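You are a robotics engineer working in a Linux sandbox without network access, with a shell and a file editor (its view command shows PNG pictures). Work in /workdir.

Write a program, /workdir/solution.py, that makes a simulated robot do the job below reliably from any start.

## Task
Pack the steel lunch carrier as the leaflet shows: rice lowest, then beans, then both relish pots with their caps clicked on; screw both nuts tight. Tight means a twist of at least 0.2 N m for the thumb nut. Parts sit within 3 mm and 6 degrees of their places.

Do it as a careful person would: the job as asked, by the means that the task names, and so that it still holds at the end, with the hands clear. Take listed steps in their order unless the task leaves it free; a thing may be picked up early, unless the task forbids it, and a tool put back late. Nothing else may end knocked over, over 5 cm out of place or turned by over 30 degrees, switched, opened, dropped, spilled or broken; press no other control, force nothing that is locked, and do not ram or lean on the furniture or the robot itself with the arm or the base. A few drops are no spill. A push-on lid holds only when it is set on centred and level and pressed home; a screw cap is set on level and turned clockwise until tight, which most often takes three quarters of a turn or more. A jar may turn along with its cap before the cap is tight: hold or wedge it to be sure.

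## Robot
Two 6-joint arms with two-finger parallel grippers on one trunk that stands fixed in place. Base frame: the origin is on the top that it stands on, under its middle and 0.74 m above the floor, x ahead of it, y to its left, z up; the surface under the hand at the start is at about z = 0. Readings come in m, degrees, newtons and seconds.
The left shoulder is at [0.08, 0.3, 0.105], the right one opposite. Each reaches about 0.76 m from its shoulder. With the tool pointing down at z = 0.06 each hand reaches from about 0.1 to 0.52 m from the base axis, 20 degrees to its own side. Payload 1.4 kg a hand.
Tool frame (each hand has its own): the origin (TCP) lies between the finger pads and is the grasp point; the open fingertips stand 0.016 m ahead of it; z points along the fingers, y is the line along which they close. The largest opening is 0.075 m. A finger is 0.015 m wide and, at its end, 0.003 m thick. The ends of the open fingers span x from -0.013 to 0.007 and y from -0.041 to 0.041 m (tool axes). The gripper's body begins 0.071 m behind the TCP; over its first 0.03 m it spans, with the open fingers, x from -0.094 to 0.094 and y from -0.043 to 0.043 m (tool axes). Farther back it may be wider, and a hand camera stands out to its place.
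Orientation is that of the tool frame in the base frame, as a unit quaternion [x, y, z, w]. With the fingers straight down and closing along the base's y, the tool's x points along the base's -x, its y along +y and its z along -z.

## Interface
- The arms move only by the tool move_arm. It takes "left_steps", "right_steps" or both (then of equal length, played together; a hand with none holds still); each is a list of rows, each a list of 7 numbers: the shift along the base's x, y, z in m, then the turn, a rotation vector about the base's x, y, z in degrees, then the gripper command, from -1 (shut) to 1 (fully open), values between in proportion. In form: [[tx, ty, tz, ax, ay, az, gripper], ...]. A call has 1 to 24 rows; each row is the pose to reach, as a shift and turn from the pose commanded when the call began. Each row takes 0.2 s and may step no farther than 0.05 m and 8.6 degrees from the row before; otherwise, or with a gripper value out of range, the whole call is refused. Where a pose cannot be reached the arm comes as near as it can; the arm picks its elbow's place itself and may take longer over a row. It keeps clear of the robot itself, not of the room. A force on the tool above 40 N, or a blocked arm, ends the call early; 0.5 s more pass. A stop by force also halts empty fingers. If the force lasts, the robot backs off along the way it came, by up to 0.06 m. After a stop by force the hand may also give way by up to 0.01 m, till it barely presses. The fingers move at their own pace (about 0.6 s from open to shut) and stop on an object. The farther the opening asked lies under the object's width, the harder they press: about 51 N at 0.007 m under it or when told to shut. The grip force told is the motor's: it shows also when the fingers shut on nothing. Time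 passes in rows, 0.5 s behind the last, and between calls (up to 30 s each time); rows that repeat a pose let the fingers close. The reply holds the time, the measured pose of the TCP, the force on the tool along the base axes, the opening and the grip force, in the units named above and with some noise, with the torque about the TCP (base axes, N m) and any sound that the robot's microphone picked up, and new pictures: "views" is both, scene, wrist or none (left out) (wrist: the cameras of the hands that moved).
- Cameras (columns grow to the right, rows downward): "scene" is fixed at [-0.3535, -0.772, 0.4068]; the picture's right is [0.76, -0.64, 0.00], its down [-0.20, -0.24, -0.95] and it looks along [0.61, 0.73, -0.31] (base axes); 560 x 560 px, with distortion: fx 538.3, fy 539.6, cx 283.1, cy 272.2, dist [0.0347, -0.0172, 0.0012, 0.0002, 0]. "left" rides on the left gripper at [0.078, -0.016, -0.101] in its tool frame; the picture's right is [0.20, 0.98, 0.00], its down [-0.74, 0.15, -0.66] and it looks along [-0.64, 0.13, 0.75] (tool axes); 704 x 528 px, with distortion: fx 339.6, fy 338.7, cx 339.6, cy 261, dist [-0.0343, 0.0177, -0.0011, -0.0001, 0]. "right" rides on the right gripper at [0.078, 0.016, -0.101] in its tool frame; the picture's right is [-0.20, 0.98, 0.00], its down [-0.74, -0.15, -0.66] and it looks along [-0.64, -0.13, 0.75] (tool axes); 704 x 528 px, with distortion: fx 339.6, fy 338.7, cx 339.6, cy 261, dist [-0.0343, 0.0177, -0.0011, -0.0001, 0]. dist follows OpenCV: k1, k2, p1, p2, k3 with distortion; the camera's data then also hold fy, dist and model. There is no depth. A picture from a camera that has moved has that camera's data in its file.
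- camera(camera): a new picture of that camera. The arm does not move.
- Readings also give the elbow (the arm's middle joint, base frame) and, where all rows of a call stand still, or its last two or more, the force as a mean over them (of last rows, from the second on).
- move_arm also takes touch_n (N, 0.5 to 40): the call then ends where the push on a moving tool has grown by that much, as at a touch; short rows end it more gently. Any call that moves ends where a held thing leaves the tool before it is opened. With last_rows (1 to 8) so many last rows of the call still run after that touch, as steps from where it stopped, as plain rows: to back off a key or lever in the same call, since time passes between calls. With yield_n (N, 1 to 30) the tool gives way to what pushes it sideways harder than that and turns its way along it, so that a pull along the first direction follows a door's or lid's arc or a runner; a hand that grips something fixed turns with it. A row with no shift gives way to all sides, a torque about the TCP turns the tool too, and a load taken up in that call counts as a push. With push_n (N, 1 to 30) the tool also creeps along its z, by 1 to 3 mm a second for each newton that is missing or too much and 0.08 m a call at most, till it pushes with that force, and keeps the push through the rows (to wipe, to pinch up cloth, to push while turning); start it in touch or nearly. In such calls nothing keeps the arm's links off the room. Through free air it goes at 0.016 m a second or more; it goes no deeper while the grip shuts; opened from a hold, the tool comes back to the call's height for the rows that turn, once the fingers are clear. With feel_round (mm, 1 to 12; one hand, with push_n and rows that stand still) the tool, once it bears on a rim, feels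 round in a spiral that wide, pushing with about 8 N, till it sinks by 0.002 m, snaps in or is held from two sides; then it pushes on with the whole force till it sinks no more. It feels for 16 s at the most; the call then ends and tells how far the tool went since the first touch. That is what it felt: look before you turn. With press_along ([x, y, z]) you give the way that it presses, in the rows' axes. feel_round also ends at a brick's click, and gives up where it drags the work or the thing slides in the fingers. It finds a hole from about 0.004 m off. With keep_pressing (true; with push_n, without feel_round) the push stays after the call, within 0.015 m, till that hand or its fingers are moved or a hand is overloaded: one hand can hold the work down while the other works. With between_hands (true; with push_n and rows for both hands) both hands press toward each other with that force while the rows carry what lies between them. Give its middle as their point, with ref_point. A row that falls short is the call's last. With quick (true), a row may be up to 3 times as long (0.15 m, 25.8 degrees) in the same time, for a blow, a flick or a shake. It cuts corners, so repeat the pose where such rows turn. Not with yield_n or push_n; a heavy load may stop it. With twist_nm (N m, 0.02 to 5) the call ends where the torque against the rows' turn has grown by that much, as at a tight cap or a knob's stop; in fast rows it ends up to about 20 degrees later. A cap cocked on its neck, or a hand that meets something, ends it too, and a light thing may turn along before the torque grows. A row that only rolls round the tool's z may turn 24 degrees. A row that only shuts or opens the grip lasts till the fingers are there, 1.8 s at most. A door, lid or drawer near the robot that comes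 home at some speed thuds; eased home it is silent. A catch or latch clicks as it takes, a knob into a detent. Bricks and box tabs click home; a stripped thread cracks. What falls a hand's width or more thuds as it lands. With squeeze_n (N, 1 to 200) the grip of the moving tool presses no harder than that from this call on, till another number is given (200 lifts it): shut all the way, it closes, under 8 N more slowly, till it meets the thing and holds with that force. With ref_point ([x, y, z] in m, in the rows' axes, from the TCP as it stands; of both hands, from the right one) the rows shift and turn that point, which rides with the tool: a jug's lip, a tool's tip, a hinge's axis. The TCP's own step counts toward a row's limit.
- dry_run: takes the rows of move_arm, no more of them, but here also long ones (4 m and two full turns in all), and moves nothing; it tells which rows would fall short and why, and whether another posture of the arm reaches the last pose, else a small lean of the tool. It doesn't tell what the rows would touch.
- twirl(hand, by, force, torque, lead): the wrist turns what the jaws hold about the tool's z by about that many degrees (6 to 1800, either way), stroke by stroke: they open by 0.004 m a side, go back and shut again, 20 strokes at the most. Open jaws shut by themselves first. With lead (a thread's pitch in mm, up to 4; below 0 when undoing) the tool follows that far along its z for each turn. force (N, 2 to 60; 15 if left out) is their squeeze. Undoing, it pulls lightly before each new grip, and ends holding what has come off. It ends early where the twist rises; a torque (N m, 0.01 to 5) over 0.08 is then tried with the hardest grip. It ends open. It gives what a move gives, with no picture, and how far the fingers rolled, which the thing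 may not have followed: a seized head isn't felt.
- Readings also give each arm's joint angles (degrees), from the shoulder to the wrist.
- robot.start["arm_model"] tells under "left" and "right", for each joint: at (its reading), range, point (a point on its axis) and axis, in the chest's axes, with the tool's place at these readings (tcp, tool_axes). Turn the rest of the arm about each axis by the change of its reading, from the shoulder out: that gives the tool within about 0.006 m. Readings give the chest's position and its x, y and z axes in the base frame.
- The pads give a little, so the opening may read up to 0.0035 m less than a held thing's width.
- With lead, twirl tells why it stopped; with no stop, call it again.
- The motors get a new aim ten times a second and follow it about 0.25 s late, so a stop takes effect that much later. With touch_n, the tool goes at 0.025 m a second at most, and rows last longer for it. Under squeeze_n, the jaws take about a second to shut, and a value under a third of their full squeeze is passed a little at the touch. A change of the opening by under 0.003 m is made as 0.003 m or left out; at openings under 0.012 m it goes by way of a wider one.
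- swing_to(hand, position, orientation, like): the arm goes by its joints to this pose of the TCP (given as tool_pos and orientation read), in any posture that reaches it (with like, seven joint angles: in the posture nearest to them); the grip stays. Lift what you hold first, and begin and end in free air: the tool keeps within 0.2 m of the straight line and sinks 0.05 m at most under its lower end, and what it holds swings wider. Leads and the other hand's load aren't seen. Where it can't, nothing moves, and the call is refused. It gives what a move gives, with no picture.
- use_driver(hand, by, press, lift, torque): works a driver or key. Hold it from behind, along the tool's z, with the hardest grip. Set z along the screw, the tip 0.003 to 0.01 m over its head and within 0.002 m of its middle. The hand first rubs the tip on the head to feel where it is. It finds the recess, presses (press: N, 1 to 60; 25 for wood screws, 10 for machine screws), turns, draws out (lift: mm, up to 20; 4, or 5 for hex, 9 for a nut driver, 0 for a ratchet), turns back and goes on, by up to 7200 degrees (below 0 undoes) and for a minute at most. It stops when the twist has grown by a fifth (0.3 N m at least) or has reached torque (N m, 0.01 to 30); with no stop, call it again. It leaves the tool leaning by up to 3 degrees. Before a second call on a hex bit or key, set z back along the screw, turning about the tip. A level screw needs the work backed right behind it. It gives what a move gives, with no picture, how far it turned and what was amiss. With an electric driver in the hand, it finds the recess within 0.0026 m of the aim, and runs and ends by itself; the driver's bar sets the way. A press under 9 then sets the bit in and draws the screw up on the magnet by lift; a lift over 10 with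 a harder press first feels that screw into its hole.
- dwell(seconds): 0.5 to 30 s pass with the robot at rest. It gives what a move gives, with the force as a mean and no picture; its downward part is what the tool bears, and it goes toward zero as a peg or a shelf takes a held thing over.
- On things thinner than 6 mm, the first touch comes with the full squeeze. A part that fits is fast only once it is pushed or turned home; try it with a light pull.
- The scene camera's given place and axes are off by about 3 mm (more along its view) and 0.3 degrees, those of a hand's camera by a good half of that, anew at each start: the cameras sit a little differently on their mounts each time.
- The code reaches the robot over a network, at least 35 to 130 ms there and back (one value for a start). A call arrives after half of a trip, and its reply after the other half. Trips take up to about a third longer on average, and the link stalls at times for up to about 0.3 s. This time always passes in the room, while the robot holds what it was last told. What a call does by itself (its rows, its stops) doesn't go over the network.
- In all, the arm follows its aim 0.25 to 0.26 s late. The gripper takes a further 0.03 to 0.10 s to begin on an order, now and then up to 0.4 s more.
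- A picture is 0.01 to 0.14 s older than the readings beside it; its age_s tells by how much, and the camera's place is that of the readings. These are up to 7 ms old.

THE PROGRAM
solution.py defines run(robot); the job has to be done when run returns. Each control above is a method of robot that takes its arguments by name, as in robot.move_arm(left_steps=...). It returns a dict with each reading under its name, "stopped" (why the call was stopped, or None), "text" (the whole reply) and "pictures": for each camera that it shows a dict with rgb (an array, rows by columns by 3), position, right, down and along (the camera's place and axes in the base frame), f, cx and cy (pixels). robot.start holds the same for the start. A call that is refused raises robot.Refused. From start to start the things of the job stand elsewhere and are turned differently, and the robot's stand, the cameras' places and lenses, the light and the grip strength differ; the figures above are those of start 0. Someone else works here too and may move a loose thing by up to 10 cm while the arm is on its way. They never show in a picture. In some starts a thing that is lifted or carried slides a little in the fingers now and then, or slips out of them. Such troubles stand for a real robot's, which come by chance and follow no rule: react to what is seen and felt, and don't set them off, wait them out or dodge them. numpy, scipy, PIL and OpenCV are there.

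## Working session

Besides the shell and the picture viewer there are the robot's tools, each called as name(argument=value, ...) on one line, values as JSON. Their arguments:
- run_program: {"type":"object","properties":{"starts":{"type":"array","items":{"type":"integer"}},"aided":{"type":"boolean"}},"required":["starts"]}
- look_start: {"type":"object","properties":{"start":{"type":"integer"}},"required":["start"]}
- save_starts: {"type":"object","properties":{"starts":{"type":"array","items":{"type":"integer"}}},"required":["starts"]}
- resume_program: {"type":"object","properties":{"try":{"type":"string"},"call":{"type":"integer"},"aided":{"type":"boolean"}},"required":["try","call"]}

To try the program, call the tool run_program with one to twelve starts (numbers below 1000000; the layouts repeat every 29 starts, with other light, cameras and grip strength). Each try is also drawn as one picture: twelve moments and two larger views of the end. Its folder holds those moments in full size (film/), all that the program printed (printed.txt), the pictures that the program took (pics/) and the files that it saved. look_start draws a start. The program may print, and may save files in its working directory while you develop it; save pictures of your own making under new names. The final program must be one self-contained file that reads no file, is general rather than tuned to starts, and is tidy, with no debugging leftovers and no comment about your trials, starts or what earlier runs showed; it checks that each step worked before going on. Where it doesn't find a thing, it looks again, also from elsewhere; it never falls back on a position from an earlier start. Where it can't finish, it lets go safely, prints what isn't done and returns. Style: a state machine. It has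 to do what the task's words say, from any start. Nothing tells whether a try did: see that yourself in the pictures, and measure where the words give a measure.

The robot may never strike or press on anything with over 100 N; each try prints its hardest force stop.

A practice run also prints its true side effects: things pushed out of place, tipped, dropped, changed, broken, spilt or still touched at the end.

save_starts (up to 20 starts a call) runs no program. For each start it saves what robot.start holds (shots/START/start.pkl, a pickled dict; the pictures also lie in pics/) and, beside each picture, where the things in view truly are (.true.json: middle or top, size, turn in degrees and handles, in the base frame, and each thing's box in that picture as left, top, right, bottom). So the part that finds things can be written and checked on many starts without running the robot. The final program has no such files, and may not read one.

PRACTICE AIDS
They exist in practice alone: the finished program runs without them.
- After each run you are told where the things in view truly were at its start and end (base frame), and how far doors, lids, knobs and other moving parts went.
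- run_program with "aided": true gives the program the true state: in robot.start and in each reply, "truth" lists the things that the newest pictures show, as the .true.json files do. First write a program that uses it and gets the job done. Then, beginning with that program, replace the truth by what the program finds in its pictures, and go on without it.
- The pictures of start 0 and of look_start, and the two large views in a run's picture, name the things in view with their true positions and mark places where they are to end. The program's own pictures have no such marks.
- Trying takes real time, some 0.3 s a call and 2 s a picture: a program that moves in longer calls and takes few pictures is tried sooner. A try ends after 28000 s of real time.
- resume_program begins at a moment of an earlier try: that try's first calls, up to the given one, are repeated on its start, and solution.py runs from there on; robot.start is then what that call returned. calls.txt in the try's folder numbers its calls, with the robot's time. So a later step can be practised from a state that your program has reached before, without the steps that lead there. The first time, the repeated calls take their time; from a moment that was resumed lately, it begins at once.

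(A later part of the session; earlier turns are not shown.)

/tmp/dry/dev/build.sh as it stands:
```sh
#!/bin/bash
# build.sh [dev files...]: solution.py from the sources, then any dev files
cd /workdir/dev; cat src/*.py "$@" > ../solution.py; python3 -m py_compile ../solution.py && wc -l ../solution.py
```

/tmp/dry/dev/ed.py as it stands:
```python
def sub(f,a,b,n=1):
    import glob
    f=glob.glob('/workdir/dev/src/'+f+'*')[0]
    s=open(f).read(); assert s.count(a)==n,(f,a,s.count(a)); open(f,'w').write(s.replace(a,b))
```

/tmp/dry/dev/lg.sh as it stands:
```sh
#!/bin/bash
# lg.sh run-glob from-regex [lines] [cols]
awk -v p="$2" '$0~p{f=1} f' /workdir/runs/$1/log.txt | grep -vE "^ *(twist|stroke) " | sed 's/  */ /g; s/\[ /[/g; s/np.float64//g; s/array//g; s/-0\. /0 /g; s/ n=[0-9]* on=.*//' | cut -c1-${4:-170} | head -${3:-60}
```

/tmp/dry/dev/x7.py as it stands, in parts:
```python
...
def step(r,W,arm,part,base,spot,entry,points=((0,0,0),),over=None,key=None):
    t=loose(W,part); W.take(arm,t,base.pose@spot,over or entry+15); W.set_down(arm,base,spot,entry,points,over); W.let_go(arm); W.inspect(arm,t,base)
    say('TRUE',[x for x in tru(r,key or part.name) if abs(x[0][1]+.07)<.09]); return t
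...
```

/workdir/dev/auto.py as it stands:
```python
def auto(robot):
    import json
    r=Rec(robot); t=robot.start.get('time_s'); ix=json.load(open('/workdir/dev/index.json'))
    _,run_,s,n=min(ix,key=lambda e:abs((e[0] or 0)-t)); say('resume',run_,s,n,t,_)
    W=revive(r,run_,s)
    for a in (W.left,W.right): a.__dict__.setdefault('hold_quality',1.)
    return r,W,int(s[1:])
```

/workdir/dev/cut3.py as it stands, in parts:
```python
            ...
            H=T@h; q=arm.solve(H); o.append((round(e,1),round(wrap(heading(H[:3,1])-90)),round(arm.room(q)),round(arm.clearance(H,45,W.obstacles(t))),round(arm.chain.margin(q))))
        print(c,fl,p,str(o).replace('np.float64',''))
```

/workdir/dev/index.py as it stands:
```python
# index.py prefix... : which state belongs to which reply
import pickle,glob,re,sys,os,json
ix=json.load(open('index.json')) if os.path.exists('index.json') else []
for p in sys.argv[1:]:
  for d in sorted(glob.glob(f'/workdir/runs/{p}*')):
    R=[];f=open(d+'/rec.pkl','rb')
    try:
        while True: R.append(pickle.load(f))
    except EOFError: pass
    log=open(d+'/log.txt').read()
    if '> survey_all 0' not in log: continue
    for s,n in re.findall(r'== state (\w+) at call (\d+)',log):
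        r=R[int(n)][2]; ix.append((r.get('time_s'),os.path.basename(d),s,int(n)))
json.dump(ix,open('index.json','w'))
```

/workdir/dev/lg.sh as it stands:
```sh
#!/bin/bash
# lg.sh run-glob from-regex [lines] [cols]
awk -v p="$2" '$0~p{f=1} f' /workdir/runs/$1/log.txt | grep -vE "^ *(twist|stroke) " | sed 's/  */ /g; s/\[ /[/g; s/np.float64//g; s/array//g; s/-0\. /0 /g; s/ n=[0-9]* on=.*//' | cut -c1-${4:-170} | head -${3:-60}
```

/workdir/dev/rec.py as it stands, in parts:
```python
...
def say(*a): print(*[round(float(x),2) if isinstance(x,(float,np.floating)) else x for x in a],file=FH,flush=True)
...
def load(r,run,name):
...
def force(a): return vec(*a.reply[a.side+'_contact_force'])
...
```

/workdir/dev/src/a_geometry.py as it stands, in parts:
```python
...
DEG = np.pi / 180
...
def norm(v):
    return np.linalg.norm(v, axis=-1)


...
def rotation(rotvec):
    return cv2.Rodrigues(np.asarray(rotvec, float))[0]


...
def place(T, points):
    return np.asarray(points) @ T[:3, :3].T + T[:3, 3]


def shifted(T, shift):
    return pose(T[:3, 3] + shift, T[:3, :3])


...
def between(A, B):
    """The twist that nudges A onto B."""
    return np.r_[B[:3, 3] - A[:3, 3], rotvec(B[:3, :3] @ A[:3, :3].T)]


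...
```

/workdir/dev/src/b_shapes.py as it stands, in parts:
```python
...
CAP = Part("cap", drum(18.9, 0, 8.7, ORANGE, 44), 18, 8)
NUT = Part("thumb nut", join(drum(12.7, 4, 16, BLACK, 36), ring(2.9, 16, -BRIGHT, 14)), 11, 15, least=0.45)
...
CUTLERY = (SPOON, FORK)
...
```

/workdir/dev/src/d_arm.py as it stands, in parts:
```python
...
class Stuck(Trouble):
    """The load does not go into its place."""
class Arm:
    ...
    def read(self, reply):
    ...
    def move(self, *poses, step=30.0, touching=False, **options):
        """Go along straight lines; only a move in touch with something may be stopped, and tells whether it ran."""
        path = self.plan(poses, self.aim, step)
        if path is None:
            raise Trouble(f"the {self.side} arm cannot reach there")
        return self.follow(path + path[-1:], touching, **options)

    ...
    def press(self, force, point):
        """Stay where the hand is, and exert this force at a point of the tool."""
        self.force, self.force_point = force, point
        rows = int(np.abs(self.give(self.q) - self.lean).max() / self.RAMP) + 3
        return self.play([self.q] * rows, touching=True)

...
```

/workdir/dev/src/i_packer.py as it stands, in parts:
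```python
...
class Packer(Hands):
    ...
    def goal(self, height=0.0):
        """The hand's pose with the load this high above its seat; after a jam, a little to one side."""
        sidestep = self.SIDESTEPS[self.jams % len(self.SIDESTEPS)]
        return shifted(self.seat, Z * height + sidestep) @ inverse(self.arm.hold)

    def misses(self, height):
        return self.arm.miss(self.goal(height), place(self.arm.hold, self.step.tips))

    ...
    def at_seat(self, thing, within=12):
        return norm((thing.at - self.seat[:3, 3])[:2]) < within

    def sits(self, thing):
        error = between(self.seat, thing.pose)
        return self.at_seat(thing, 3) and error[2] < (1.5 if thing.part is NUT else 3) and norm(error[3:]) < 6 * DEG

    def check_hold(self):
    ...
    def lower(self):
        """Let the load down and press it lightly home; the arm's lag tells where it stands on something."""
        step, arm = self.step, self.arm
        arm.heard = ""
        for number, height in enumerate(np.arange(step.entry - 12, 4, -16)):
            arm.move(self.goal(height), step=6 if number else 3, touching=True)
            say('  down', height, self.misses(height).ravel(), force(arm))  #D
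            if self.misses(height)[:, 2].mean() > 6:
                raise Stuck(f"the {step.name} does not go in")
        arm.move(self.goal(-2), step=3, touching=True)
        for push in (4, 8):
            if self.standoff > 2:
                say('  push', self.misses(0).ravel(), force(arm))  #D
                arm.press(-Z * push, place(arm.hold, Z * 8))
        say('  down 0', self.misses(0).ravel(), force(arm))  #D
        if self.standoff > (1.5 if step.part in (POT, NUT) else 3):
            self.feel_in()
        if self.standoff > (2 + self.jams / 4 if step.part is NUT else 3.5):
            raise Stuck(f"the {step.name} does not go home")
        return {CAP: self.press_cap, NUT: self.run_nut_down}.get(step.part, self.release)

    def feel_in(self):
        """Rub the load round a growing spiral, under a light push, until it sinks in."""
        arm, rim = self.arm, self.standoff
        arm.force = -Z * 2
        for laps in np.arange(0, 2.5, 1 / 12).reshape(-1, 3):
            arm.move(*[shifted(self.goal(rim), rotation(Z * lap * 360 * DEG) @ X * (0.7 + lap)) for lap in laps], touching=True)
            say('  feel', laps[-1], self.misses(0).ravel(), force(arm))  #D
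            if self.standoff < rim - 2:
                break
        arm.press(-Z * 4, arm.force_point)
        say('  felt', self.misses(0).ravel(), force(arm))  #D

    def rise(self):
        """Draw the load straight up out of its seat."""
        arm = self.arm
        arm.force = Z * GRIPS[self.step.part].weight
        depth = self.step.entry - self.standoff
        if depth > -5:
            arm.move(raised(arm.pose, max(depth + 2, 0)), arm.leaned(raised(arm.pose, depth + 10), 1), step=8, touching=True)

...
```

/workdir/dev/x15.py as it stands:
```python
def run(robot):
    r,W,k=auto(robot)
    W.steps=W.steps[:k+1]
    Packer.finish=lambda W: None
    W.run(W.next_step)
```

resume_program(try="049_start115", call=384, aided=true)

```text
start 115: the program ran to its end; ended at 727 s after 40 calls; force stops 0; side effects: none; picture: runs/050_start115/film.png
truly, at the start (base frame, m): lunch carrier frame middle [0.214, -0.084, 0.084], turned -89.0 degrees; rice tin middle [0.205, 0.314, 0.031], turned 0.0 degrees; dished tin lid middle [0.363, 0.444, 0.015], turned 180.0 degrees; bean tin middle [0.205, 0.184, 0.031], turned 0.0 degrees; dished tin lid middle [0.363, 0.314, 0.015], turned 180.0 degrees; relish tin middle [0.205, 0.444, 0.031], turned 0.0 degrees; dished tin lid middle [0.363, 0.184, 0.015], turned 180.0 degrees; relish pot middle [0.172, -0.24, 0.02], turned 177.0 degrees; relish pot middle [0.168, -0.308, 0.02], turned 177.0 degrees; carrying bar middle [0.299, -0.293, 0.032], turned -93.0 degrees; red lunch spoon middle [0.324, -0.385, 0.078], turned -93.0 degrees; blue lunch fork middle [0.321, -0.435, 0.077], turned -93.0 degrees; relish pot cap middle [0.24, -0.244, 0.013], turned 177.0 degrees; thumb nut middle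 [0.161, -0.415, 0.016], turned 177.0 degrees; relish pot cap middle [0.236, -0.312, 0.013], turned 177.0 degrees; thumb nut middle [0.229, -0.419, 0.016], turned 177.0 degrees
truly, at the end (base frame, m): lunch carrier frame middle [0.214, -0.084, 0.084], turned -89.0 degrees; rice tin middle [0.2, -0.084, 0.029], turned -89.0 degrees; dished tin lid middle [0.2, -0.084, 0.048], turned 141.0 degrees; bean tin middle [0.199, -0.084, 0.077], turned -89.0 degrees; dished tin lid middle [0.201, -0.083, 0.144], turned 108.0 degrees; relish tin middle [0.2, -0.083, 0.125], turned -89.0 degrees; dished tin lid middle [0.2, -0.085, 0.096], turned 163.0 degrees; carrying bar middle [0.199, -0.083, 0.176], turned -89.0 degrees; red lunch spoon middle [0.324, -0.385, 0.078], turned -93.0 degrees; blue lunch fork middle [0.321, -0.435, 0.077], turned -93.0 degrees; thumb nut middle [0.229, -0.419, 0.016], turned 177.0 degrees; large green board middle [0.275, 0.314, 0.004], turned -90.0 degrees; small green board middle [0.251, -0.335, 0.019], turned -93.0 degrees; lunch carrier leaflet middle [0.543, -0.086, 0.133], turned -90.0 degrees; green checked napkin middle [0.552, 0.398, 0.02], its own corners [[0.562, 0.414, 0.001], [0.458, 0.465, 0.001], [0.479, 0.312, 0.001], [0.632, 0.33, 0.011]], 27% lying open
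rice tin: the rice tin is not where it was
rice tin: the rice tin was not found
```

resume_program(try="049_start120", call=375, aided=true)

```text
start 120: the program ran to its end; ended at 614 s after 21 calls; force stops 0; side effects: none; picture: runs/051_start120/film.png
truly, at the start (base frame, m): lunch carrier frame middle [0.197, -0.078, 0.084], turned -88.0 degrees; rice tin middle [0.205, 0.314, 0.031], turned 0.0 degrees; dished tin lid middle [0.363, 0.444, 0.015], turned 180.0 degrees; bean tin middle [0.205, 0.184, 0.031], turned 0.0 degrees; dished tin lid middle [0.363, 0.314, 0.015], turned 180.0 degrees; relish tin middle [0.205, 0.444, 0.031], turned 0.0 degrees; dished tin lid middle [0.363, 0.184, 0.015], turned 180.0 degrees; relish pot middle [0.16, -0.289, 0.02], turned 180.0 degrees; carrying bar middle [0.29, -0.266, 0.032], turned -90.0 degrees; red lunch spoon middle [0.32, -0.356, 0.078], turned -90.0 degrees; blue lunch fork middle [0.32, -0.406, 0.077], turned -90.0 degrees; relish pot cap middle [0.228, -0.221, 0.013], turned 180.0 degrees; thumb nut middle [0.16, -0.396, 0.016], turned 180.0 degrees; relish pot cap middle [0.228, -0.289, 0.013], turned 180.0 degrees; thumb nut middle [0.228, -0.396, 0.016], turned 180.0 degrees; large green board middle [0.275, 0.314, 0.004], turned -90.0 degrees
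truly, at the end (base frame, m): lunch carrier frame middle [0.197, -0.078, 0.084], turned -88.0 degrees; rice tin middle [0.182, -0.079, 0.029], turned -88.0 degrees; dished tin lid middle [0.183, -0.078, 0.144], turned 120.0 degrees; bean tin middle [0.182, -0.078, 0.077], turned -87.0 degrees; dished tin lid middle [0.183, -0.079, 0.096], turned 140.0 degrees; relish tin middle [0.182, -0.078, 0.125], turned -88.0 degrees; dished tin lid middle [0.183, -0.079, 0.048], turned -180.0 degrees; carrying bar middle [0.183, -0.079, 0.176], turned -89.0 degrees; red lunch spoon middle [0.32, -0.356, 0.078], turned -90.0 degrees; blue lunch fork middle [0.32, -0.406, 0.077], turned -90.0 degrees; thumb nut middle [0.16, -0.396, 0.016], turned -180.0 degrees; thumb nut middle [0.228, -0.396, 0.016], turned -180.0 degrees; large green board middle [0.275, 0.314, 0.004], turned -90.0 degrees; small green board middle [0.245, -0.311, 0.019], turned -90.0 degrees; lunch carrier leaflet middle [0.512, -0.105, 0.133], turned -91.0 degrees; green checked napkin middle [0.552, 0.398, 0.02], its own corners [[0.562, 0.414, 0.001], [0.458, 0.465, 0.001], [0.479, 0.312, 0.001], [0.632, 0.33, 0.011]], 27% lying open
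rice tin: the right arm was stopped on its way
rice tin: the right arm was stopped on its way
rice tin: the right arm was stopped on its way
rice tin: the right arm was stopped on its way
rice tin: the right arm was stopped on its way
rice tin: the right arm was stopped on its way
rice tin: the right arm was stopped on its way
rice tin: the right arm was stopped on its way
rice tin: the right arm was stopped on its way
rice tin: the right arm was stopped on its way
rice tin: the right arm was stopped on its way
rice tin: the right arm was stopped on its way
rice tin: the right arm was stopped on its way
rice tin: the right arm was stopped on its way
rice tin: the right arm was stopped on its way
rice tin: the right arm was stopped on its way
rice tin: the right arm was stopped on its way
rice tin: the right arm was stopped on its way
rice tin: the right arm was stopped on its way
rice tin: the right arm was stopped on its way
rice tin: the right arm was stopped on its way
```

```bash
cd /workdir/dev; for r in 050 051; do ./lg.sh "${r}*" 'resume' 70 150 | grep -vE "^>|base|suited|dry_run|nb |carry [0-9]"; done
```

```text
resume 049_start114 s0 32 655.5 None
== state s0 at call 32
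clock 0.02 cpu 0.64 sim 655.5
===== rice tin
 grasp rice tin 5.81 [200.15 317.95 7.94] pitch 37.0 yaw 24.68
 loose 0.01 [0.33 0.54 0. 0. 0. -0.58] [-0.08 -0.13 -0.27 -0.09 0.02 0.01]
TROUBLE the rice tin is not where it was 37
TROUBLE the rice tin was not found 72
resume 049_start114 s0 32 595.8 None
== state s0 at call 32
clock 0.02 cpu 0.6 sim 595.8
===== rice tin
 # 33 move_arm {'right hand out of reach, approached as far as the arm can': 'row 10 (row 10: joint 4 at its end (1 is at the shoulder); short by 0.01
TROUBLE the right arm was stopped on its way 33
 # 34 move_arm {'right hand out of reach, approached as far as the arm can': 'row 1 (row 1: joint 4 at its end (1 is at the shoulder); short by 0.004 
TROUBLE the right arm was stopped on its way 34
 # 35 move_arm {'right hand out of reach, approached as far as the arm can': 'row 1 (row 1: joint 4 at its end (1 is at the shoulder); short by 0.004 
TROUBLE the right arm was stopped on its way 35
 # 36 move_arm {'right hand out of reach, approached as far as the arm can': 'row 1 (row 1: joint 4 at its end (1 is at the shoulder); short by 0.003 
TROUBLE the right arm was stopped on its way 36
 # 37 move_arm {'right hand out of reach, approached as far as the arm can': 'row 1 (row 1: joint 4 at its end (1 is at the shoulder); short by 0.003 
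TROUBLE the right arm was stopped on its way 37
 # 38 move_arm {'right hand out of reach, approached as far as the arm can': 'row 1 (row 1: joint 4 at its end (1 is at the shoulder); short by 0.003 
TROUBLE the right arm was stopped on its way 38
 # 39 move_arm {'right hand out of reach, approached as far as the arm can': 'row 1 (row 1: joint 4 at its end (1 is at the shoulder); short by 0.003 
TROUBLE the right arm was stopped on its way 39
 # 40 move_arm {'right hand out of reach, approached as far as the arm can': 'row 1 (row 1: joint 4 at its end (1 is at the shoulder); short by 0.003 
TROUBLE the right arm was stopped on its way 40
 # 41 move_arm {'right hand out of reach, approached as far as the arm can': 'row 1 (row 1: joint 4 at its end (1 is at the shoulder); short by 0.003 
TROUBLE the right arm was stopped on its way 41
 # 42 move_arm {'right hand out of reach, approached as far as the arm can': 'row 1 (row 1: joint 4 at its end (1 is at the shoulder); short by 0.003 
TROUBLE the right arm was stopped on its way 42
 # 43 move_arm {'right hand out of reach, approached as far as the arm can': 'row 1 (row 1: joint 4 at its end (1 is at the shoulder); short by 0.003 
TROUBLE the right arm was stopped on its way 43
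 # 44 move_arm {'right hand out of reach, approached as far as the arm can': 'row 1 (row 1: joint 4 at its end (1 is at the shoulder); short by 0.003 
TROUBLE the right arm was stopped on its way 44
 # 45 move_arm {'right hand out of reach, approached as far as the arm can': 'row 1 (row 1: joint 4 at its end (1 is at the shoulder); short by 0.003 
TROUBLE the right arm was stopped on its way 45
 # 46 move_arm {'right hand out of reach, approached as far as the arm can': 'row 1 (row 1: joint 4 at its end (1 is at the shoulder); short by 0.003 
TROUBLE the right arm was stopped on its way 46
 # 47 move_arm {'right hand out of reach, approached as far as the arm can': 'row 1 (row 1: joint 4 at its end (1 is at the shoulder); short by 0.003 
TROUBLE the right arm was stopped on its way 47
 # 48 move_arm {'right hand out of reach, approached as far as the arm can': 'row 1 (row 1: joint 4 at its end (1 is at the shoulder); short by 0.003 
TROUBLE the right arm was stopped on its way 48
 # 49 move_arm {'right hand out of reach, approached as far as the arm can': 'row 1 (row 1: joint 4 at its end (1 is at the shoulder); short by 0.003 
TROUBLE the right arm was stopped on its way 49
 # 50 move_arm {'right hand out of reach, approached as far as the arm can': 'row 1 (row 1: joint 4 at its end (1 is at the shoulder); short by 0.003 
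TROUBLE the right arm was stopped on its way 50
 # 51 move_arm {'right hand out of reach, approached as far as the arm can': 'row 1 (row 1: joint 4 at its end (1 is at the shoulder); short by 0.003 
TROUBLE the right arm was stopped on its way 51
 # 52 move_arm {'right hand out of reach, approached as far as the arm can': 'row 1 (row 1: joint 4 at its end (1 is at the shoulder); short by 0.003 
TROUBLE the right arm was stopped on its way 52
 # 53 move_arm {'right hand out of reach, approached as far as the arm can': 'row 1 (row 1: joint 4 at its end (1 is at the shoulder); short by 0.003 
TROUBLE the right arm was stopped on its way 53
```

```bash
cd /workdir/dev; rm index.json; sed -i "s/r=R\[int(n)\]\[2\]; ix.append((r.get('time_s'),/ix.append((float(open(d+'\/calls.txt').read().split('\\\\n')[int(n)-1].split()[1]),/" index.py; python3 index.py 049 046; python3 -c "
import json; print([e for e in json.load(open('index.json')) if e[2]=='s11'])"; cd ../runs; for d in 049* 044*; do awk '/===== carrying bar/{f=1} /===== left thumb/{f=0} f' $d/log.txt | grep -E "push|down 0|PLACED" | tail -4 | sed 's/  */ /g; s/np.float64//g; s/array//g' | cut -c1-150 | sed "s/^/${d:9} /"; done | head -70
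```

```text
[[655.5, '049_start115', 's11', 384], [772.4, '049_start116', 's11', 520], [681.2, '049_start117', 's11', 411], [600.3, '049_start118', 's11', 368], [584.9, '049_start119', 's11', 342], [595.8, '049_start120', 's11', 375], [615.6, '049_start121', 's11', 380], [580.3, '049_start123', 's11', 350], [657.0, '049_start124', 's11', 392], [581.0, '049_start125', 's11', 365], [643.6, '046_start112', 's11', 400]]
115  push [-0.64 0.68 4.45 -0.43 0.67 6.54] [0.5 0.5 4. ]
115  push [-1.97 0.27 4.67 -1.41 0.28 6.02] [-0.2 -0.3 1.3]
115  down 0 [-2.18 -0.58 2.68 -1.67 -0.57 1.73] [1.5 0.7 5.2]
115  PLACED carrying bar [0.74, 0.82, 0.73] [-1.5 -1.42 2.92 -3.01 -0.06 -0.2 ] ('TRUE', ([ -1.3, -0.9, 149. ]), 0, 3)
116  down 0 [ 0.27 0.53 -1.04 -0.13 0.47 -0.66] [-0.2 1.5 0.5]
116  PLACED carrying bar [0.77, 0.65, 0.52] [-0.03 -0.01 -0.24 0.11 0.2 -0.02] ('TRUE', ([ -1. , 0.1, 150. ]), 0, 0)
117  down 0 [-0.19 0.37 -0.52 -0.37 0.37 0.15] [ 0.5 0.4 -0.1]
117  PLACED carrying bar [0.83, 0.75, 0.58] [-0.16 0.09 0.2 -0.21 0.34 0.12] ('TRUE', ([ -1.2, 0.1, 150. ]), 1, 0)
118  push [ 0.46 -0.84 4.18 0.4 -0.85 5.9 ] [-1. -0.8 0.2]
118  down 0 [ 0.37 -1.65 3.51 -0.04 -1.6 4.82] [-0.6 1.2 5.1]
118  down 0 [ 0.23 0.74 -0.71 -0.03 0.77 -0.06] [1.5 1. 1.6]
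118  PLACED carrying bar [0.85, 0.73, 0.66] [-0.17 0.2 0.43 0.08 0.25 0.04] ('TRUE', ([ -0.2, 0.9, 150. ]), 0, 0)
119  down 0 [ 0.09 -0.06 -0.51 -0.21 0.02 0.21] [0.6 0.3 0.5]
119  PLACED carrying bar [0.82, 0.77, 0.58] [-0.81 -0.92 0.07 0.14 0.22 0.21] ('TRUE', ([ -0.2, -0.5, 150. ]), 1, 0)
120  push [0.22 0.46 4.04 0.82 0.47 5.42] [ 1.1 -0.3 3.7]
120  push [-0.15 -0.89 3.67 0.99 -0.86 4.32] [-0.3 0.6 1.9]
120  down 0 [-0.65 -2.94 1.75 1.04 -2.91 1.12] [1.5 0.7 5.9]
120  PLACED carrying bar [0.82, 0.72, 0.74] [-0.06 0.77 0.65 1.02 0.72 -0.41] ('TRUE', ([ 0.5, 0.1, 149. ]), -1, 3)
121  push [0.01 0.61 2.86 0.37 0.57 4.5 ] [0.8 0.7 3.1]
121  push [-1.37 0.14 1.9 -0.03 0.03 3.7 ] [-0.1 0.1 0.5]
121  down 0 [-2.43 -1.31 -0.06 -1.14 -1.41 0.85] [0.3 0. 6.9]
121  PLACED carrying bar [0.71, 0.79, 0.79] [-0.26 -0.24 2.82 3.36 0.72 -0.51] ('TRUE', ([ -0. , 0.1, 149. ]), -1, 3)
123  push [0.17 0.15 5.34 0.31 0.11 8.03] [0.8 0.7 5.6]
123  down 0 [-0.99 -2.06 0.03 -0.44 -2.11 0.42] [ 0.7 1.5 -1.2]
123  PLACED carrying bar [0.9, 0.78, 0.48] [-1.16 -0.95 -0.02 0.07 0.24 0.04] ('TRUE', ([ 1.3, -0.8, 150. ]), 0, 0)
124  down 0 [ 0.43 0.88 -0.37 -0.31 0.91 -0.39] [ 0.8 0.8 -0.1]
124  PLACED carrying bar [0.81, 0.68, 0.68] [ 0.08 -0.12 0.31 0.05 0.08 0.02] ('TRUE', ([ 0.2, 0.1, 150. ]), 0, 0)
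125  down 0 [ 0.1 0.15 -0.99 0.13 0.15 -0.3 ] [2.3 0.5 0.7]
125  PLACED carrying bar [0.87, 0.74, 0.58] [ 0.17 -0.72 0.1 0.06 0.08 0.04] ('TRUE', ([ 0.2, 0.1, 150. ]), 0, 0)
60  push [-0.98 0.41 3.01 -1.56 0.47 5.45] [0.6 0.5 4.4]
60  push [-0.75 -0.27 2.79 -1.82 -0.14 4.89] [-0.2 0.6 1.7]
60  down 0 [-1.11 -0.53 1.91 -2.34 -0.38 3.97] [0. 2.3 5.8]
60  PLACED carrying bar [0.88, 0.84, 0.53] [-0.61 -1.2 0.04 0.19 0.45 0.35] ('TRUE', ([ 1. , 0.1, 150. ]), 0, 0)
62  push [-0.1 0.16 5.19 0.68 0.16 6.85] [0.9 0.5 4.8]
62  push [-1.13 -0.87 5.12 0.52 -0.84 6.06] [ 0.7 -0.6 3.5]
62  down 0 [-1.84 -3.26 2.93 0.42 -3.23 2.06] [ 0.4 -0.4 4.4]
62  PLACED carrying bar [0.92, 0.8, 0.6] [-0.44 -0.86 0.02 0.47 0.38 -0.07] ('TRUE', ([ -0.5, 0.1, 150. ]), 0, 0)
63  down 0 [-0.28 0.94 -0.62 -0.27 0.94 -0.31] [1.8 0.8 1.1]
63  PLACED carrying bar [0.84, 0.76, 0.58] [-0.62 -0.24 0.17 0.21 0.06 -0.06] ('TRUE', ([ -0.9, -1. , 150. ]), 0, 0)
64  push [-0.64 0.42 4.34 -0.5 0.41 6.29] [ 0.3 -1. 3.3]
64  push [-1.49 -1.95 2.34 -1.5 -1.95 2.05] [ 1.7 1.5 -0.4]
64  down 0 [-1.58 -3.45 -0.16 -1.46 -3.47 -2.47] [0.5 0.6 6.5]
64  PLACED carrying bar [0.92, 0.78, 0.38] [-1.41 -1.57 -0.24 0.16 0.21 0.12] ('TRUE', ([ 0.5, -0.9, 150. ]), 0, 0)
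66  push [0.07 0.6 4.4 0.45 0.57 6.3 ] [0.2 0.1 4.6]
66  down 0 [-1.88 -1.47 0.89 -1.03 -1.51 0.18] [ 1. 0.1 -0.5]
66  PLACED carrying bar [0.86, 0.76, 0.52] [-1.03 -0.97 0.12 0.05 0.38 -0.14] ('TRUE', ([ 1.3, -0.9, 150. ]), -1, 0)
69  down 0 [ 0.26 -0.14 -0.51 0.49 -0.17 -0.13] [0.6 0. 2.6]
69  PLACED carrying bar [0.85, 0.74, 0.59] [-0.51 -0.77 -0.09 0.39 0.07 0.05] ('TRUE', ([ 0.3, -0.9, 150. ]), -1, 0)
71  down 0 [-0.3 0.21 -0.39 -0.48 0.21 -0.15] [1. 1.1 0.4]
71  PLACED carrying bar [0.84, 0.72, 0.49] [-0.27 -0.81 0.06 0.1 -0.02 -0.14] ('TRUE', ([ -0.3, -0.9, 150. ]), 0, 0)
72  down 0 [-0.42 0.32 -0.42 -0.35 0.34 -0.23] [ 1.3 -0.1 0.9]
72  PLACED carrying bar [0.85, 0.72, 0.53] [ 0.3 -0.49 -0.3 0.16 -0.03 0.05] ('TRUE', ([ 0.5, -0.2, 150. ]), 0, 0)
73  push [1.06 0.78 4.64 0.95 0.78 6.14] [0.4 0.6 4.5]
73  push [ 0.9 -0.41 4.53 0.62 -0.4 5.13] [0.1 1.5 2.4]
73  down 0 [ 0.82 -2.09 1.03 0.55 -2.08 -0.2 ] [-0.5 1.3 2.4]
73  PLACED carrying bar [0.82, 0.75, 0.68] [-0.16 -0.87 -0.06 0.22 0.42 0.13] ('TRUE', ([ 0.7, 0.1, 150. ]), 0, 0)
75  push [0.7 1.09 4.93 0.75 1.05 7.68] [0.1 0.6 5.3]
75  down 0 [-0.43 -1.46 1.25 -0.6 -1.45 2.27] [-0.2 1.9 -0.7]
75  PLACED carrying bar [0.81, 0.73, 0.55] [-0.33 -1.03 -0.05 0.28 0.19 0.16] ('TRUE', ([ 0.3, -0.9, 150. ]), 1, 0)
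76  push [ 0.04 1.61 3.12 -0.29 1.57 5.02] [0.6 0. 3.8]
76  push [-0.84 1.85 2.54 -1.4 1.79 4.65] [0.5 0.3 1.1]
76  down 0 [-1.4 -0.57 -1.82 -2.39 -0.66 -1.56] [0.5 0.4 5.5]
76  PLACED carrying bar [0.88, 0.75, 0.56] [-1.11 -0.58 -0.04 -0.17 0.23 -0.06] ('TRUE', ([ 0.7, -1. , 150. ]), 0, 0)
77  down 0 [-0.52 0.65 -0.55 -0.54 0.65 0.08] [ 1.4 -0.2 0.1]
77  PLACED carrying bar [0.88, 0.76, 0.77] [-0.35 -0.02 0.29 -0.01 -0.05 0.14] ('TRUE', ([ -0.5, 0.1, 150. ]), 1, 0)
```

```bash
cd /workdir/dev; python3 - <<'E'
from ed import sub
s=open('src/i_packer.py').read()
a=s.index("        arm.move(self.goal(-2), step=3, touching=True)"); b=s.index("    def rise(self):")
s=s[:a]+'''        arm.move(self.goal(-2), step=3, touching=True)
        say('  push', self.misses(0).ravel(), force(arm))  #D
        if self.standoff > (3.2 if step.part in (CAP, *CUTLERY) else 2):
            self.feel_in()
        for push in (4, 8):
            if self.standoff > 1.5:
                arm.press(-Z * push, place(arm.hold, Z * 8))
                say('  push', self.misses(0).ravel(), force(arm))  #D
        say('  down 0', self.misses(0).ravel(), force(arm))  #D
        if self.standoff > (1.8 + self.jams / 4 if step.part is NUT else 3.5):
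            raise Stuck(f"the {step.name} does not go home")
        return {CAP: self.press_cap, NUT: self.run_nut_down}.get(step.part, self.release)

    def feel_in(self):
        """Rub the load round a growing spiral, under a light push, until all its tips have sunk in."""
        arm, sunk = self.arm, self.standoff - 2.2 * len(self.step.tips)
        arm.force, arm.force_point = -Z * 2, place(arm.hold, Z * 8)
        for laps in np.arange(0, 2.5, 1 / 12).reshape(-1, 3):
            arm.move(*[shifted(self.goal(self.standoff), rotation(Z * lap * 360 * DEG) @ X * (0.7 + lap)) for lap in laps], touching=True)
            say('  feel', laps[-1], self.misses(0).ravel(), force(arm))  #D
            if self.standoff < max(sunk, 1):
                break

'''+s[b:]
open('src/i_packer.py','w').write(s)
sub('i_','''        error = between(self.seat, thing.pose)
        return self.at_seat(thing, 3) and error[2] < (1.5 if thing.part is NUT else 3) and norm(error[3:]) < 6 * DEG
''','''        standoff = (place(thing.pose, self.step.tips) - place(self.seat, self.step.tips))[:, 2].max()
        turn = norm(between(self.seat, thing.pose)[3:])
        return self.at_seat(thing, 3) and standoff < (1.5 if thing.part is NUT else 3) and turn < 6 * DEG
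''')
E
./build.sh rec.py auto.py x15.py; grep "== state s10" ../runs/049_start12[01]/log.txt
```

```text
2073 ../solution.py
../runs/049_start120/log.txt:== state s10 at call 331
../runs/049_start121/log.txt:== state s10 at call 350
```

resume_program(try="049_start115", call=384, aided=true)

```text
start 115: the program ran to its end; ended at 952 s after 96 calls; force stops 0; side effects: none; picture: runs/052_start115/film.png
truly, at the start (base frame, m): lunch carrier frame middle [0.214, -0.084, 0.084], turned -89.0 degrees; rice tin middle [0.205, 0.314, 0.031], turned 0.0 degrees; dished tin lid middle [0.363, 0.444, 0.015], turned 180.0 degrees; bean tin middle [0.205, 0.184, 0.031], turned 0.0 degrees; dished tin lid middle [0.363, 0.314, 0.015], turned 180.0 degrees; relish tin middle [0.205, 0.444, 0.031], turned 0.0 degrees; dished tin lid middle [0.363, 0.184, 0.015], turned 180.0 degrees; relish pot middle [0.172, -0.24, 0.02], turned 177.0 degrees; relish pot middle [0.168, -0.308, 0.02], turned 177.0 degrees; carrying bar middle [0.299, -0.293, 0.032], turned -93.0 degrees; red lunch spoon middle [0.324, -0.385, 0.078], turned -93.0 degrees; blue lunch fork middle [0.321, -0.435, 0.077], turned -93.0 degrees; relish pot cap middle [0.24, -0.244, 0.013], turned 177.0 degrees; thumb nut middle [0.161, -0.415, 0.016], turned 177.0 degrees; relish pot cap middle [0.236, -0.312, 0.013], turned 177.0 degrees; thumb nut middle [0.229, -0.419, 0.016], turned 177.0 degrees
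truly, at the end (base frame, m): lunch carrier frame middle [0.214, -0.083, 0.084], turned -89.0 degrees; rice tin middle [0.199, -0.084, 0.029], turned -89.0 degrees; dished tin lid middle [0.2, -0.083, 0.048], turned 141.0 degrees; bean tin middle [0.199, -0.084, 0.077], turned -89.0 degrees; dished tin lid middle [0.2, -0.083, 0.144], turned 108.0 degrees; relish tin middle [0.2, -0.083, 0.125], turned -90.0 degrees; dished tin lid middle [0.199, -0.084, 0.096], turned 163.0 degrees; carrying bar middle [0.199, -0.083, 0.174], turned -90.0 degrees; red lunch spoon middle [0.324, -0.385, 0.078], turned -93.0 degrees; blue lunch fork middle [0.321, -0.435, 0.077], turned -93.0 degrees; thumb nut middle [0.161, -0.415, 0.016], turned 177.0 degrees; thumb nut middle [0.199, -0.02, 0.164], turned -86.0 degrees; large green board middle [0.275, 0.314, 0.004], turned -90.0 degrees; green checked napkin middle [0.552, 0.398, 0.02], its own corners [[0.562, 0.414, 0.001], [0.458, 0.465, 0.001], [0.479, 0.312, 0.001], [0.632, 0.33, 0.011]], 27% lying open; lunch carrier leaflet middle [0.543, -0.086, 0.133], turned -90.0 degrees; small green board middle [0.251, -0.335, 0.019], turned -93.0 degrees
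```

resume_program(try="049_start120", call=375, aided=true)

```text
start 120: the program ran to its end; ended at 875 s after 97 calls; force stops 0; side effects: none; picture: runs/053_start120/film.png
truly, at the start (base frame, m): lunch carrier frame middle [0.197, -0.078, 0.084], turned -88.0 degrees; rice tin middle [0.205, 0.314, 0.031], turned 0.0 degrees; dished tin lid middle [0.363, 0.444, 0.015], turned 180.0 degrees; bean tin middle [0.205, 0.184, 0.031], turned 0.0 degrees; dished tin lid middle [0.363, 0.314, 0.015], turned 180.0 degrees; relish tin middle [0.205, 0.444, 0.031], turned 0.0 degrees; dished tin lid middle [0.363, 0.184, 0.015], turned 180.0 degrees; relish pot middle [0.16, -0.289, 0.02], turned 180.0 degrees; carrying bar middle [0.29, -0.266, 0.032], turned -90.0 degrees; red lunch spoon middle [0.32, -0.356, 0.078], turned -90.0 degrees; blue lunch fork middle [0.32, -0.406, 0.077], turned -90.0 degrees; relish pot cap middle [0.228, -0.221, 0.013], turned 180.0 degrees; thumb nut middle [0.16, -0.396, 0.016], turned 180.0 degrees; relish pot cap middle [0.228, -0.289, 0.013], turned 180.0 degrees; thumb nut middle [0.228, -0.396, 0.016], turned 180.0 degrees; large green board middle [0.275, 0.314, 0.004], turned -90.0 degrees
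truly, at the end (base frame, m): lunch carrier frame middle [0.197, -0.078, 0.084], turned -88.0 degrees; rice tin middle [0.182, -0.079, 0.029], turned -88.0 degrees; dished tin lid middle [0.183, -0.077, 0.144], turned 120.0 degrees; bean tin middle [0.182, -0.078, 0.077], turned -88.0 degrees; dished tin lid middle [0.182, -0.079, 0.096], turned 140.0 degrees; relish tin middle [0.182, -0.077, 0.125], turned -88.0 degrees; dished tin lid middle [0.183, -0.078, 0.048], turned -180.0 degrees; carrying bar middle [0.182, -0.077, 0.174], turned -89.0 degrees; red lunch spoon middle [0.32, -0.356, 0.078], turned -90.0 degrees; blue lunch fork middle [0.32, -0.406, 0.077], turned -90.0 degrees; thumb nut middle [0.16, -0.396, 0.016], turned -180.0 degrees; thumb nut middle [0.18, -0.014, 0.164], turned -64.0 degrees; large green board middle [0.275, 0.314, 0.004], turned -90.0 degrees; lunch carrier leaflet middle [0.512, -0.105, 0.133], turned -91.0 degrees; green checked napkin middle [0.552, 0.398, 0.02], its own corners [[0.562, 0.414, 0.001], [0.458, 0.465, 0.001], [0.479, 0.312, 0.001], [0.632, 0.33, 0.011]], 27% lying open; small green board middle [0.245, -0.311, 0.019], turned -90.0 degrees
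```

```bash
cd /workdir/dev; for r in 052 053; do ./lg.sh "${r}*" 'resume' 70 150 | grep -vE "^>|base|suited|dry_run|nb |carry [0-9]"; done
```

```text
resume 049_start115 s11 384 655.5 655.5
== state s11 at call 384
clock 0.01 cpu 0.45 sim 655.5
===== left thumb nut
 grasp thumb nut 8.93 [253.93 -413.92 8. ] pitch 20.0 yaw -52.37
 loose 0.78 [-0.3 1.25 0. 0 0. -0.02] [0.07 -0.31 -0.04 -0.06 -0.02 -0.01]
 shut 25.6 26.1 [-0.74 0.2 -0.04 -0.01 -0.25 -0.03]
 load [1.06, 1.0] 2 [0.06 -0.1 0.1 0.02 -0.03 0 ] 25.6
 load [0.98, 0.92] 2 [-0.02 0.05 0.02 0.01 -0.01 0 ] 25.6
 carrier 0.33 158 [-0.36 0.23 -0.03] [1.63 -1.04 -0.28 -0.06 0.48 0.04]
 carrier 0.21 160 [-2.33 1.75 -0.51] [0.33 -0.25 0.79 -0.05 0.46 0. ]
 set [0.32 -0.4 -0.32]
 push [0.64 0.64 5.3 ] [0.1 1.2 6.4]
 feel 0.17 [0.43 0.62 5.4 ] [0.5 0.7 3.9]
 feel 0.42 [0.44 0.54 5.69] [1.4 2.1 2.8]
 feel 0.67 [0.77 -0.37 5.5 ] [1.1 2. 2.9]
 feel 0.92 [1.9 -0.41 5.55] [-2.3 -1.2 -0.2]
 feel 1.17 [1.43 -0.14 5.53] [-0.3 -1.2 0.3]
 feel 1.42 [0.81 -0.05 5.68] [2.6 1.4 2.9]
 feel 1.67 [0.97 -0.75 5.63] [-0.2 2. 2.7]
 feel 1.92 [1.43 -2.34 2.4 ] [-1.6 -0.7 -1.2]
 push [0.88 -2.66 -0.53] [-1.8 1.7 2.3]
 down 0 [0.88 -2.66 -0.53] [-1.8 1.7 2.3]
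 run down (125, 5) 162.0 16
 carrier 0.57 462 [0.05 0.1 0.02] [-0.23 -0.47 -0.53 0.24 -0.21 -0.09]
 carrier 0.44 471 [0.33 0.62 0.1 ] [-0.05 -0.09 -0.52 0.23 -0.21 -0.01]
 PLACED left thumb nut [0.86, 0.75, 0.2] [-0.36 0.07 -0.52 0.12 -0.19 0.23] ('TRUE', ([-63.3, 0.2, 156. ]), 3, 0)
== state s12 at call 480
clock 225.97 cpu 6.11 sim None
resume 049_start120 s11 375 595.8 595.8
== state s11 at call 375
clock 0.01 cpu 0.48 sim 595.8
===== left thumb nut
 grasp thumb nut 8.89 [239.49 -396.25 8. ] pitch 20.0 yaw -54.36
 loose 0.83 [-0.91 1.21 0. 0. 0 0.07] [0.23 -0.3 -0.27 -0.04 -0.01 0. ]
 shut 26.0 25.9 [0.35 0.21 0.28 -0.1 0.01 0.27]
 load [0.95, 1.0] 2 [0.41 -0.37 -0.55 0.61 0.55 0.01] 26.0
 load [1.02, 0.99] 2 [0. 0 -0.02 -0.01 -0.02 0 ] 26.0
 carrier 0.44 164 [-0.27 0.23 0.05] [1.23 -1.08 -0.26 0.01 0.31 -0.12]
 carrier 0.27 148 [-1.3 1.33 0.11] [0.18 -0.19 -0.15 0.09 0.24 0. ]
 set [0.35 0.42 -0.19]
 push [-0.08 0.48 5.56] [1.8 0.4 5.5]
 feel 0.17 [0.2 0.36 5.6 ] [-1.3 -0.8 0. ]
 feel 0.42 [-0.5 0.27 5.7 ] [1.6 1.9 2.8]
 feel 0.67 [-0.26 -0.25 5.71] [0.9 1.4 3.2]
 feel 0.92 [0.18 -0.3 5.61] [-0.9 1.4 2.6]
 feel 1.17 [0.03 0.39 5.7 ] [-0.5 -1.7 0.1]
 feel 1.42 [-0.27 0.66 5.8 ] [1.4 0.7 3.6]
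 feel 1.67 [-0.54 -0.59 5.63] [1.9 2. 3.9]
 feel 1.92 [1.53 -2.24 1.9 ] [-0.4 -1.7 -1.3]
 push [1.8 -2.29 -0.62] [0.1 0.5 3.6]
 down 0 [1.8 -2.29 -0.62] [0.1 0.5 3.6]
 run down (125, 5) 162.0 16
 carrier 0.69 461 [0.14 0.22 -0.08] [-0.63 -1.03 -0.45 0.21 -0.37 0.08]
 carrier 0.55 445 [0.75 1.04 -0.33] [-0.11 -0.15 -0.67 0.24 -0.46 -0.02]
 PLACED left thumb nut [0.85, 0.74, 0.23] [-0.49 -0.29 -0.77 0.13 -0.46 -0.14] ('TRUE', ([-64.6, -0.7, 156. ]), 24, 0)
== state s12 at call 472
clock 207.3 cpu 6.61 sim None
```

```bash
cd /workdir/dev; python3 - <<'E'
from ed import sub
sub('i_','np.arange(0, 2.5, 1 / 12)','np.arange(0, 3, 1 / 12)')
sub('i_','X * (0.7 + lap)','X * (1.5 + lap)')
E
./build.sh rec.py auto.py x15.py
```

```text
2073 ../solution.py
```

resume_program(try="049_start115", call=353, aided=true)

```text
start 115: the program ran to its end; ended at 659 s after 36 calls; force stops 0; side effects: none; picture: runs/054_start115/film.png
truly, at the start (base frame, m): lunch carrier frame middle [0.214, -0.084, 0.084], turned -89.0 degrees; rice tin middle [0.205, 0.314, 0.031], turned 0.0 degrees; dished tin lid middle [0.363, 0.444, 0.015], turned 180.0 degrees; bean tin middle [0.205, 0.184, 0.031], turned 0.0 degrees; dished tin lid middle [0.363, 0.314, 0.015], turned 180.0 degrees; relish tin middle [0.205, 0.444, 0.031], turned 0.0 degrees; dished tin lid middle [0.363, 0.184, 0.015], turned 180.0 degrees; relish pot middle [0.172, -0.24, 0.02], turned 177.0 degrees; relish pot middle [0.168, -0.308, 0.02], turned 177.0 degrees; carrying bar middle [0.299, -0.293, 0.032], turned -93.0 degrees; red lunch spoon middle [0.324, -0.385, 0.078], turned -93.0 degrees; blue lunch fork middle [0.321, -0.435, 0.077], turned -93.0 degrees; relish pot cap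 middle [0.24, -0.244, 0.013], turned 177.0 degrees; thumb nut middle [0.161, -0.415, 0.016], turned 177.0 degrees; relish pot cap middle [0.236, -0.312, 0.013], turned 177.0 degrees; thumb nut middle [0.229, -0.419, 0.016], turned 177.0 degrees
truly, at the end (base frame, m): lunch carrier frame middle [0.214, -0.084, 0.084], turned -89.0 degrees; rice tin middle [0.2, -0.084, 0.029], turned -89.0 degrees; dished tin lid middle [0.2, -0.084, 0.048], turned 141.0 degrees; bean tin middle [0.199, -0.084, 0.077], turned -89.0 degrees; dished tin lid middle [0.201, -0.083, 0.144], turned 108.0 degrees; relish tin middle [0.2, -0.083, 0.125], turned -89.0 degrees; dished tin lid middle [0.2, -0.085, 0.096], turned 163.0 degrees; carrying bar middle [0.2, -0.084, 0.174], turned -90.0 degrees; red lunch spoon middle [0.324, -0.385, 0.078], turned -93.0 degrees; blue lunch fork middle [0.321, -0.435, 0.077], turned -93.0 degrees; thumb nut middle [0.161, -0.415, 0.016], turned 177.0 degrees; thumb nut middle [0.229, -0.419, 0.016], turned 177.0 degrees; large green board middle [0.275, 0.314, 0.004], turned -90.0 degrees; small green board middle [0.251, -0.335, 0.019], turned -93.0 degrees; lunch carrier leaflet middle [0.543, -0.086, 0.133], turned -90.0 degrees; green checked napkin middle [0.552, 0.398, 0.02], its own corners [[0.562, 0.414, 0.001], [0.458, 0.465, 0.001], [0.479, 0.312, 0.001], [0.632, 0.33, 0.011]], 27% lying open
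```

resume_program(try="049_start121", call=350, aided=true)

```text
start 121: the program ran to its end; ended at 614 s after 28 calls; force stops 0; side effects: none; picture: runs/055_start121/film.png
truly, at the start (base frame, m): lunch carrier frame middle [0.252, -0.082, 0.084], turned -94.0 degrees; rice tin middle [0.205, 0.314, 0.031], turned 0.0 degrees; dished tin lid middle [0.363, 0.444, 0.015], turned 180.0 degrees; bean tin middle [0.205, 0.184, 0.031], turned 0.0 degrees; dished tin lid middle [0.363, 0.314, 0.015], turned 180.0 degrees; relish tin middle [0.205, 0.444, 0.031], turned 0.0 degrees; dished tin lid middle [0.363, 0.184, 0.015], turned 180.0 degrees; relish pot middle [0.16, -0.221, 0.02], turned 180.0 degrees; relish pot middle [0.16, -0.289, 0.02], turned 180.0 degrees; carrying bar middle [0.29, -0.266, 0.032], turned -90.0 degrees; red lunch spoon middle [0.32, -0.356, 0.078], turned -90.0 degrees; blue lunch fork middle [0.32, -0.406, 0.077], turned -90.0 degrees; relish pot cap middle [0.228, -0.221, 0.013], turned 180.0 degrees; thumb nut middle [0.16, -0.396, 0.016], turned 180.0 degrees; relish pot cap middle [0.228, -0.289, 0.013], turned 180.0 degrees; thumb nut middle [0.228, -0.396, 0.016], turned 180.0 degrees
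truly, at the end (base frame, m): lunch carrier frame middle [0.252, -0.082, 0.084], turned -94.0 degrees; rice tin middle [0.237, -0.08, 0.029], turned -94.0 degrees; dished tin lid middle [0.237, -0.079, 0.048], turned 140.0 degrees; bean tin middle [0.237, -0.081, 0.077], turned -94.0 degrees; dished tin lid middle [0.237, -0.08, 0.096], turned 143.0 degrees; relish tin middle [0.238, -0.08, 0.125], turned -94.0 degrees; dished tin lid middle [0.237, -0.079, 0.144], turned 134.0 degrees; carrying bar middle [0.237, -0.081, 0.174], turned -94.0 degrees; red lunch spoon middle [0.32, -0.356, 0.078], turned -90.0 degrees; blue lunch fork middle [0.32, -0.406, 0.077], turned -90.0 degrees; thumb nut middle [0.16, -0.396, 0.016], turned 180.0 degrees; thumb nut middle [0.228, -0.396, 0.016], turned 180.0 degrees; large green board middle [0.275, 0.314, 0.004], turned -90.0 degrees; lunch carrier leaflet middle [0.525, -0.11, 0.133], turned -92.0 degrees; small green board middle [0.245, -0.311, 0.019], turned -90.0 degrees; green checked napkin middle [0.552, 0.398, 0.02], its own corners [[0.562, 0.414, 0.001], [0.458, 0.465, 0.001], [0.479, 0.312, 0.001], [0.632, 0.33, 0.011]], 27% lying open
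```

resume_program(try="049_start116", call=190, aided=true)

```text
start 116: the program ran to its end; ended at 394 s after 53 calls; force stops 0; side effects: none; picture: runs/056_start116/film.png
truly, at the start (base frame, m): lunch carrier frame middle [0.213, -0.079, 0.084], turned -82.0 degrees; rice tin middle [0.205, 0.314, 0.031], turned 0.0 degrees; dished tin lid middle [0.363, 0.444, 0.015], turned 180.0 degrees; bean tin middle [0.205, 0.184, 0.031], turned 0.0 degrees; dished tin lid middle [0.363, 0.314, 0.015], turned 180.0 degrees; relish tin middle [0.205, 0.444, 0.031], turned 0.0 degrees; dished tin lid middle [0.363, 0.184, 0.015], turned 180.0 degrees; relish pot middle [0.154, -0.249, 0.02], turned -178.0 degrees; relish pot middle [0.156, -0.317, 0.02], turned -178.0 degrees; carrying bar middle [0.286, -0.29, 0.032], turned -88.0 degrees; red lunch spoon middle [0.318, -0.379, 0.078], turned -88.0 degrees; blue lunch fork middle [0.32, -0.429, 0.077], turned -88.0 degrees; relish pot cap middle [0.222, -0.247, 0.013], turned -178.0 degrees; thumb nut middle [0.16, -0.424, 0.016], turned -178.0 degrees; relish pot cap middle [0.224, -0.315, 0.013], turned -178.0 degrees; thumb nut middle [0.228, -0.422, 0.016], turned -178.0 degrees
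truly, at the end (base frame, m): lunch carrier frame middle [0.213, -0.079, 0.084], turned -82.0 degrees; rice tin middle [0.199, -0.08, 0.029], turned -82.0 degrees; dished tin lid middle [0.198, -0.081, 0.096], turned 131.0 degrees; bean tin middle [0.199, -0.081, 0.077], turned -82.0 degrees; dished tin lid middle [0.199, -0.081, 0.048], turned 161.0 degrees; relish tin middle [0.2, -0.081, 0.125], turned -82.0 degrees; dished tin lid middle [0.363, 0.184, 0.015], turned 180.0 degrees; relish pot middle [0.154, -0.249, 0.02], turned -178.0 degrees; relish pot middle [0.197, -0.059, 0.117], turned -148.0 degrees; carrying bar middle [0.286, -0.29, 0.032], turned -88.0 degrees; red lunch spoon middle [0.318, -0.379, 0.078], turned -88.0 degrees; blue lunch fork middle [0.32, -0.429, 0.077], turned -88.0 degrees; relish pot cap middle [0.222, -0.247, 0.013], turned -178.0 degrees; thumb nut middle [0.16, -0.424, 0.016], turned -178.0 degrees; relish pot cap middle [0.224, -0.315, 0.013], turned -178.0 degrees; thumb nut middle [0.228, -0.422, 0.016], turned -178.0 degrees
```

resume_program(try="049_start117", call=240, aided=true)

```text
start 117: the program ran to its end; ended at 472 s after 41 calls; force stops 0; side effects: none; picture: runs/057_start117/film.png
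truly, at the start (base frame, m): lunch carrier frame middle [0.233, -0.073, 0.084], turned -89.0 degrees; rice tin middle [0.205, 0.314, 0.031], turned 0.0 degrees; dished tin lid middle [0.363, 0.444, 0.015], turned 180.0 degrees; bean tin middle [0.205, 0.184, 0.031], turned 0.0 degrees; dished tin lid middle [0.363, 0.314, 0.015], turned 180.0 degrees; dished tin lid middle [0.363, 0.184, 0.015], turned 180.0 degrees; relish pot middle [0.16, -0.289, 0.02], turned 180.0 degrees; carrying bar middle [0.29, -0.266, 0.032], turned -90.0 degrees; red lunch spoon middle [0.32, -0.356, 0.078], turned -90.0 degrees; blue lunch fork middle [0.32, -0.406, 0.077], turned -90.0 degrees; thumb nut middle [0.16, -0.396, 0.016], turned 180.0 degrees; relish pot cap middle [0.228, -0.289, 0.013], turned 180.0 degrees; thumb nut middle [0.228, -0.396, 0.016], turned 180.0 degrees; large green board middle [0.275, 0.314, 0.004], turned -90.0 degrees; small green board middle [0.245, -0.311, 0.019], turned -90.0 degrees; green checked napkin middle [0.552, 0.398, 0.02], its own corners [[0.562, 0.414, 0.001], [0.458, 0.465, 0.001], [0.479, 0.312, 0.001], [0.632, 0.33, 0.011]], 27% lying open
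truly, at the end (base frame, m): lunch carrier frame middle [0.233, -0.073, 0.084], turned -89.0 degrees; rice tin middle [0.218, -0.073, 0.029], turned -88.0 degrees; dished tin lid middle [0.219, -0.074, 0.096], turned 124.0 degrees; bean tin middle [0.218, -0.074, 0.077], turned -89.0 degrees; dished tin lid middle [0.219, -0.074, 0.048], turned 163.0 degrees; relish tin middle [0.218, -0.074, 0.125], turned -89.0 degrees; dished tin lid middle [0.363, 0.184, 0.015], turned 180.0 degrees; relish pot middle [0.22, -0.097, 0.117], turned -103.0 degrees; relish pot middle [0.217, -0.051, 0.117], turned 168.0 degrees; carrying bar middle [0.29, -0.266, 0.032], turned -90.0 degrees; red lunch spoon middle [0.32, -0.356, 0.078], turned -90.0 degrees; blue lunch fork middle [0.32, -0.406, 0.077], turned -90.0 degrees; thumb nut middle [0.16, -0.396, 0.016], turned -180.0 degrees; relish pot cap middle [0.217, -0.051, 0.128], turned -168.0 degrees; thumb nut middle [0.228, -0.396, 0.016], turned -180.0 degrees; large green board middle [0.275, 0.314, 0.004], turned -90.0 degrees
```

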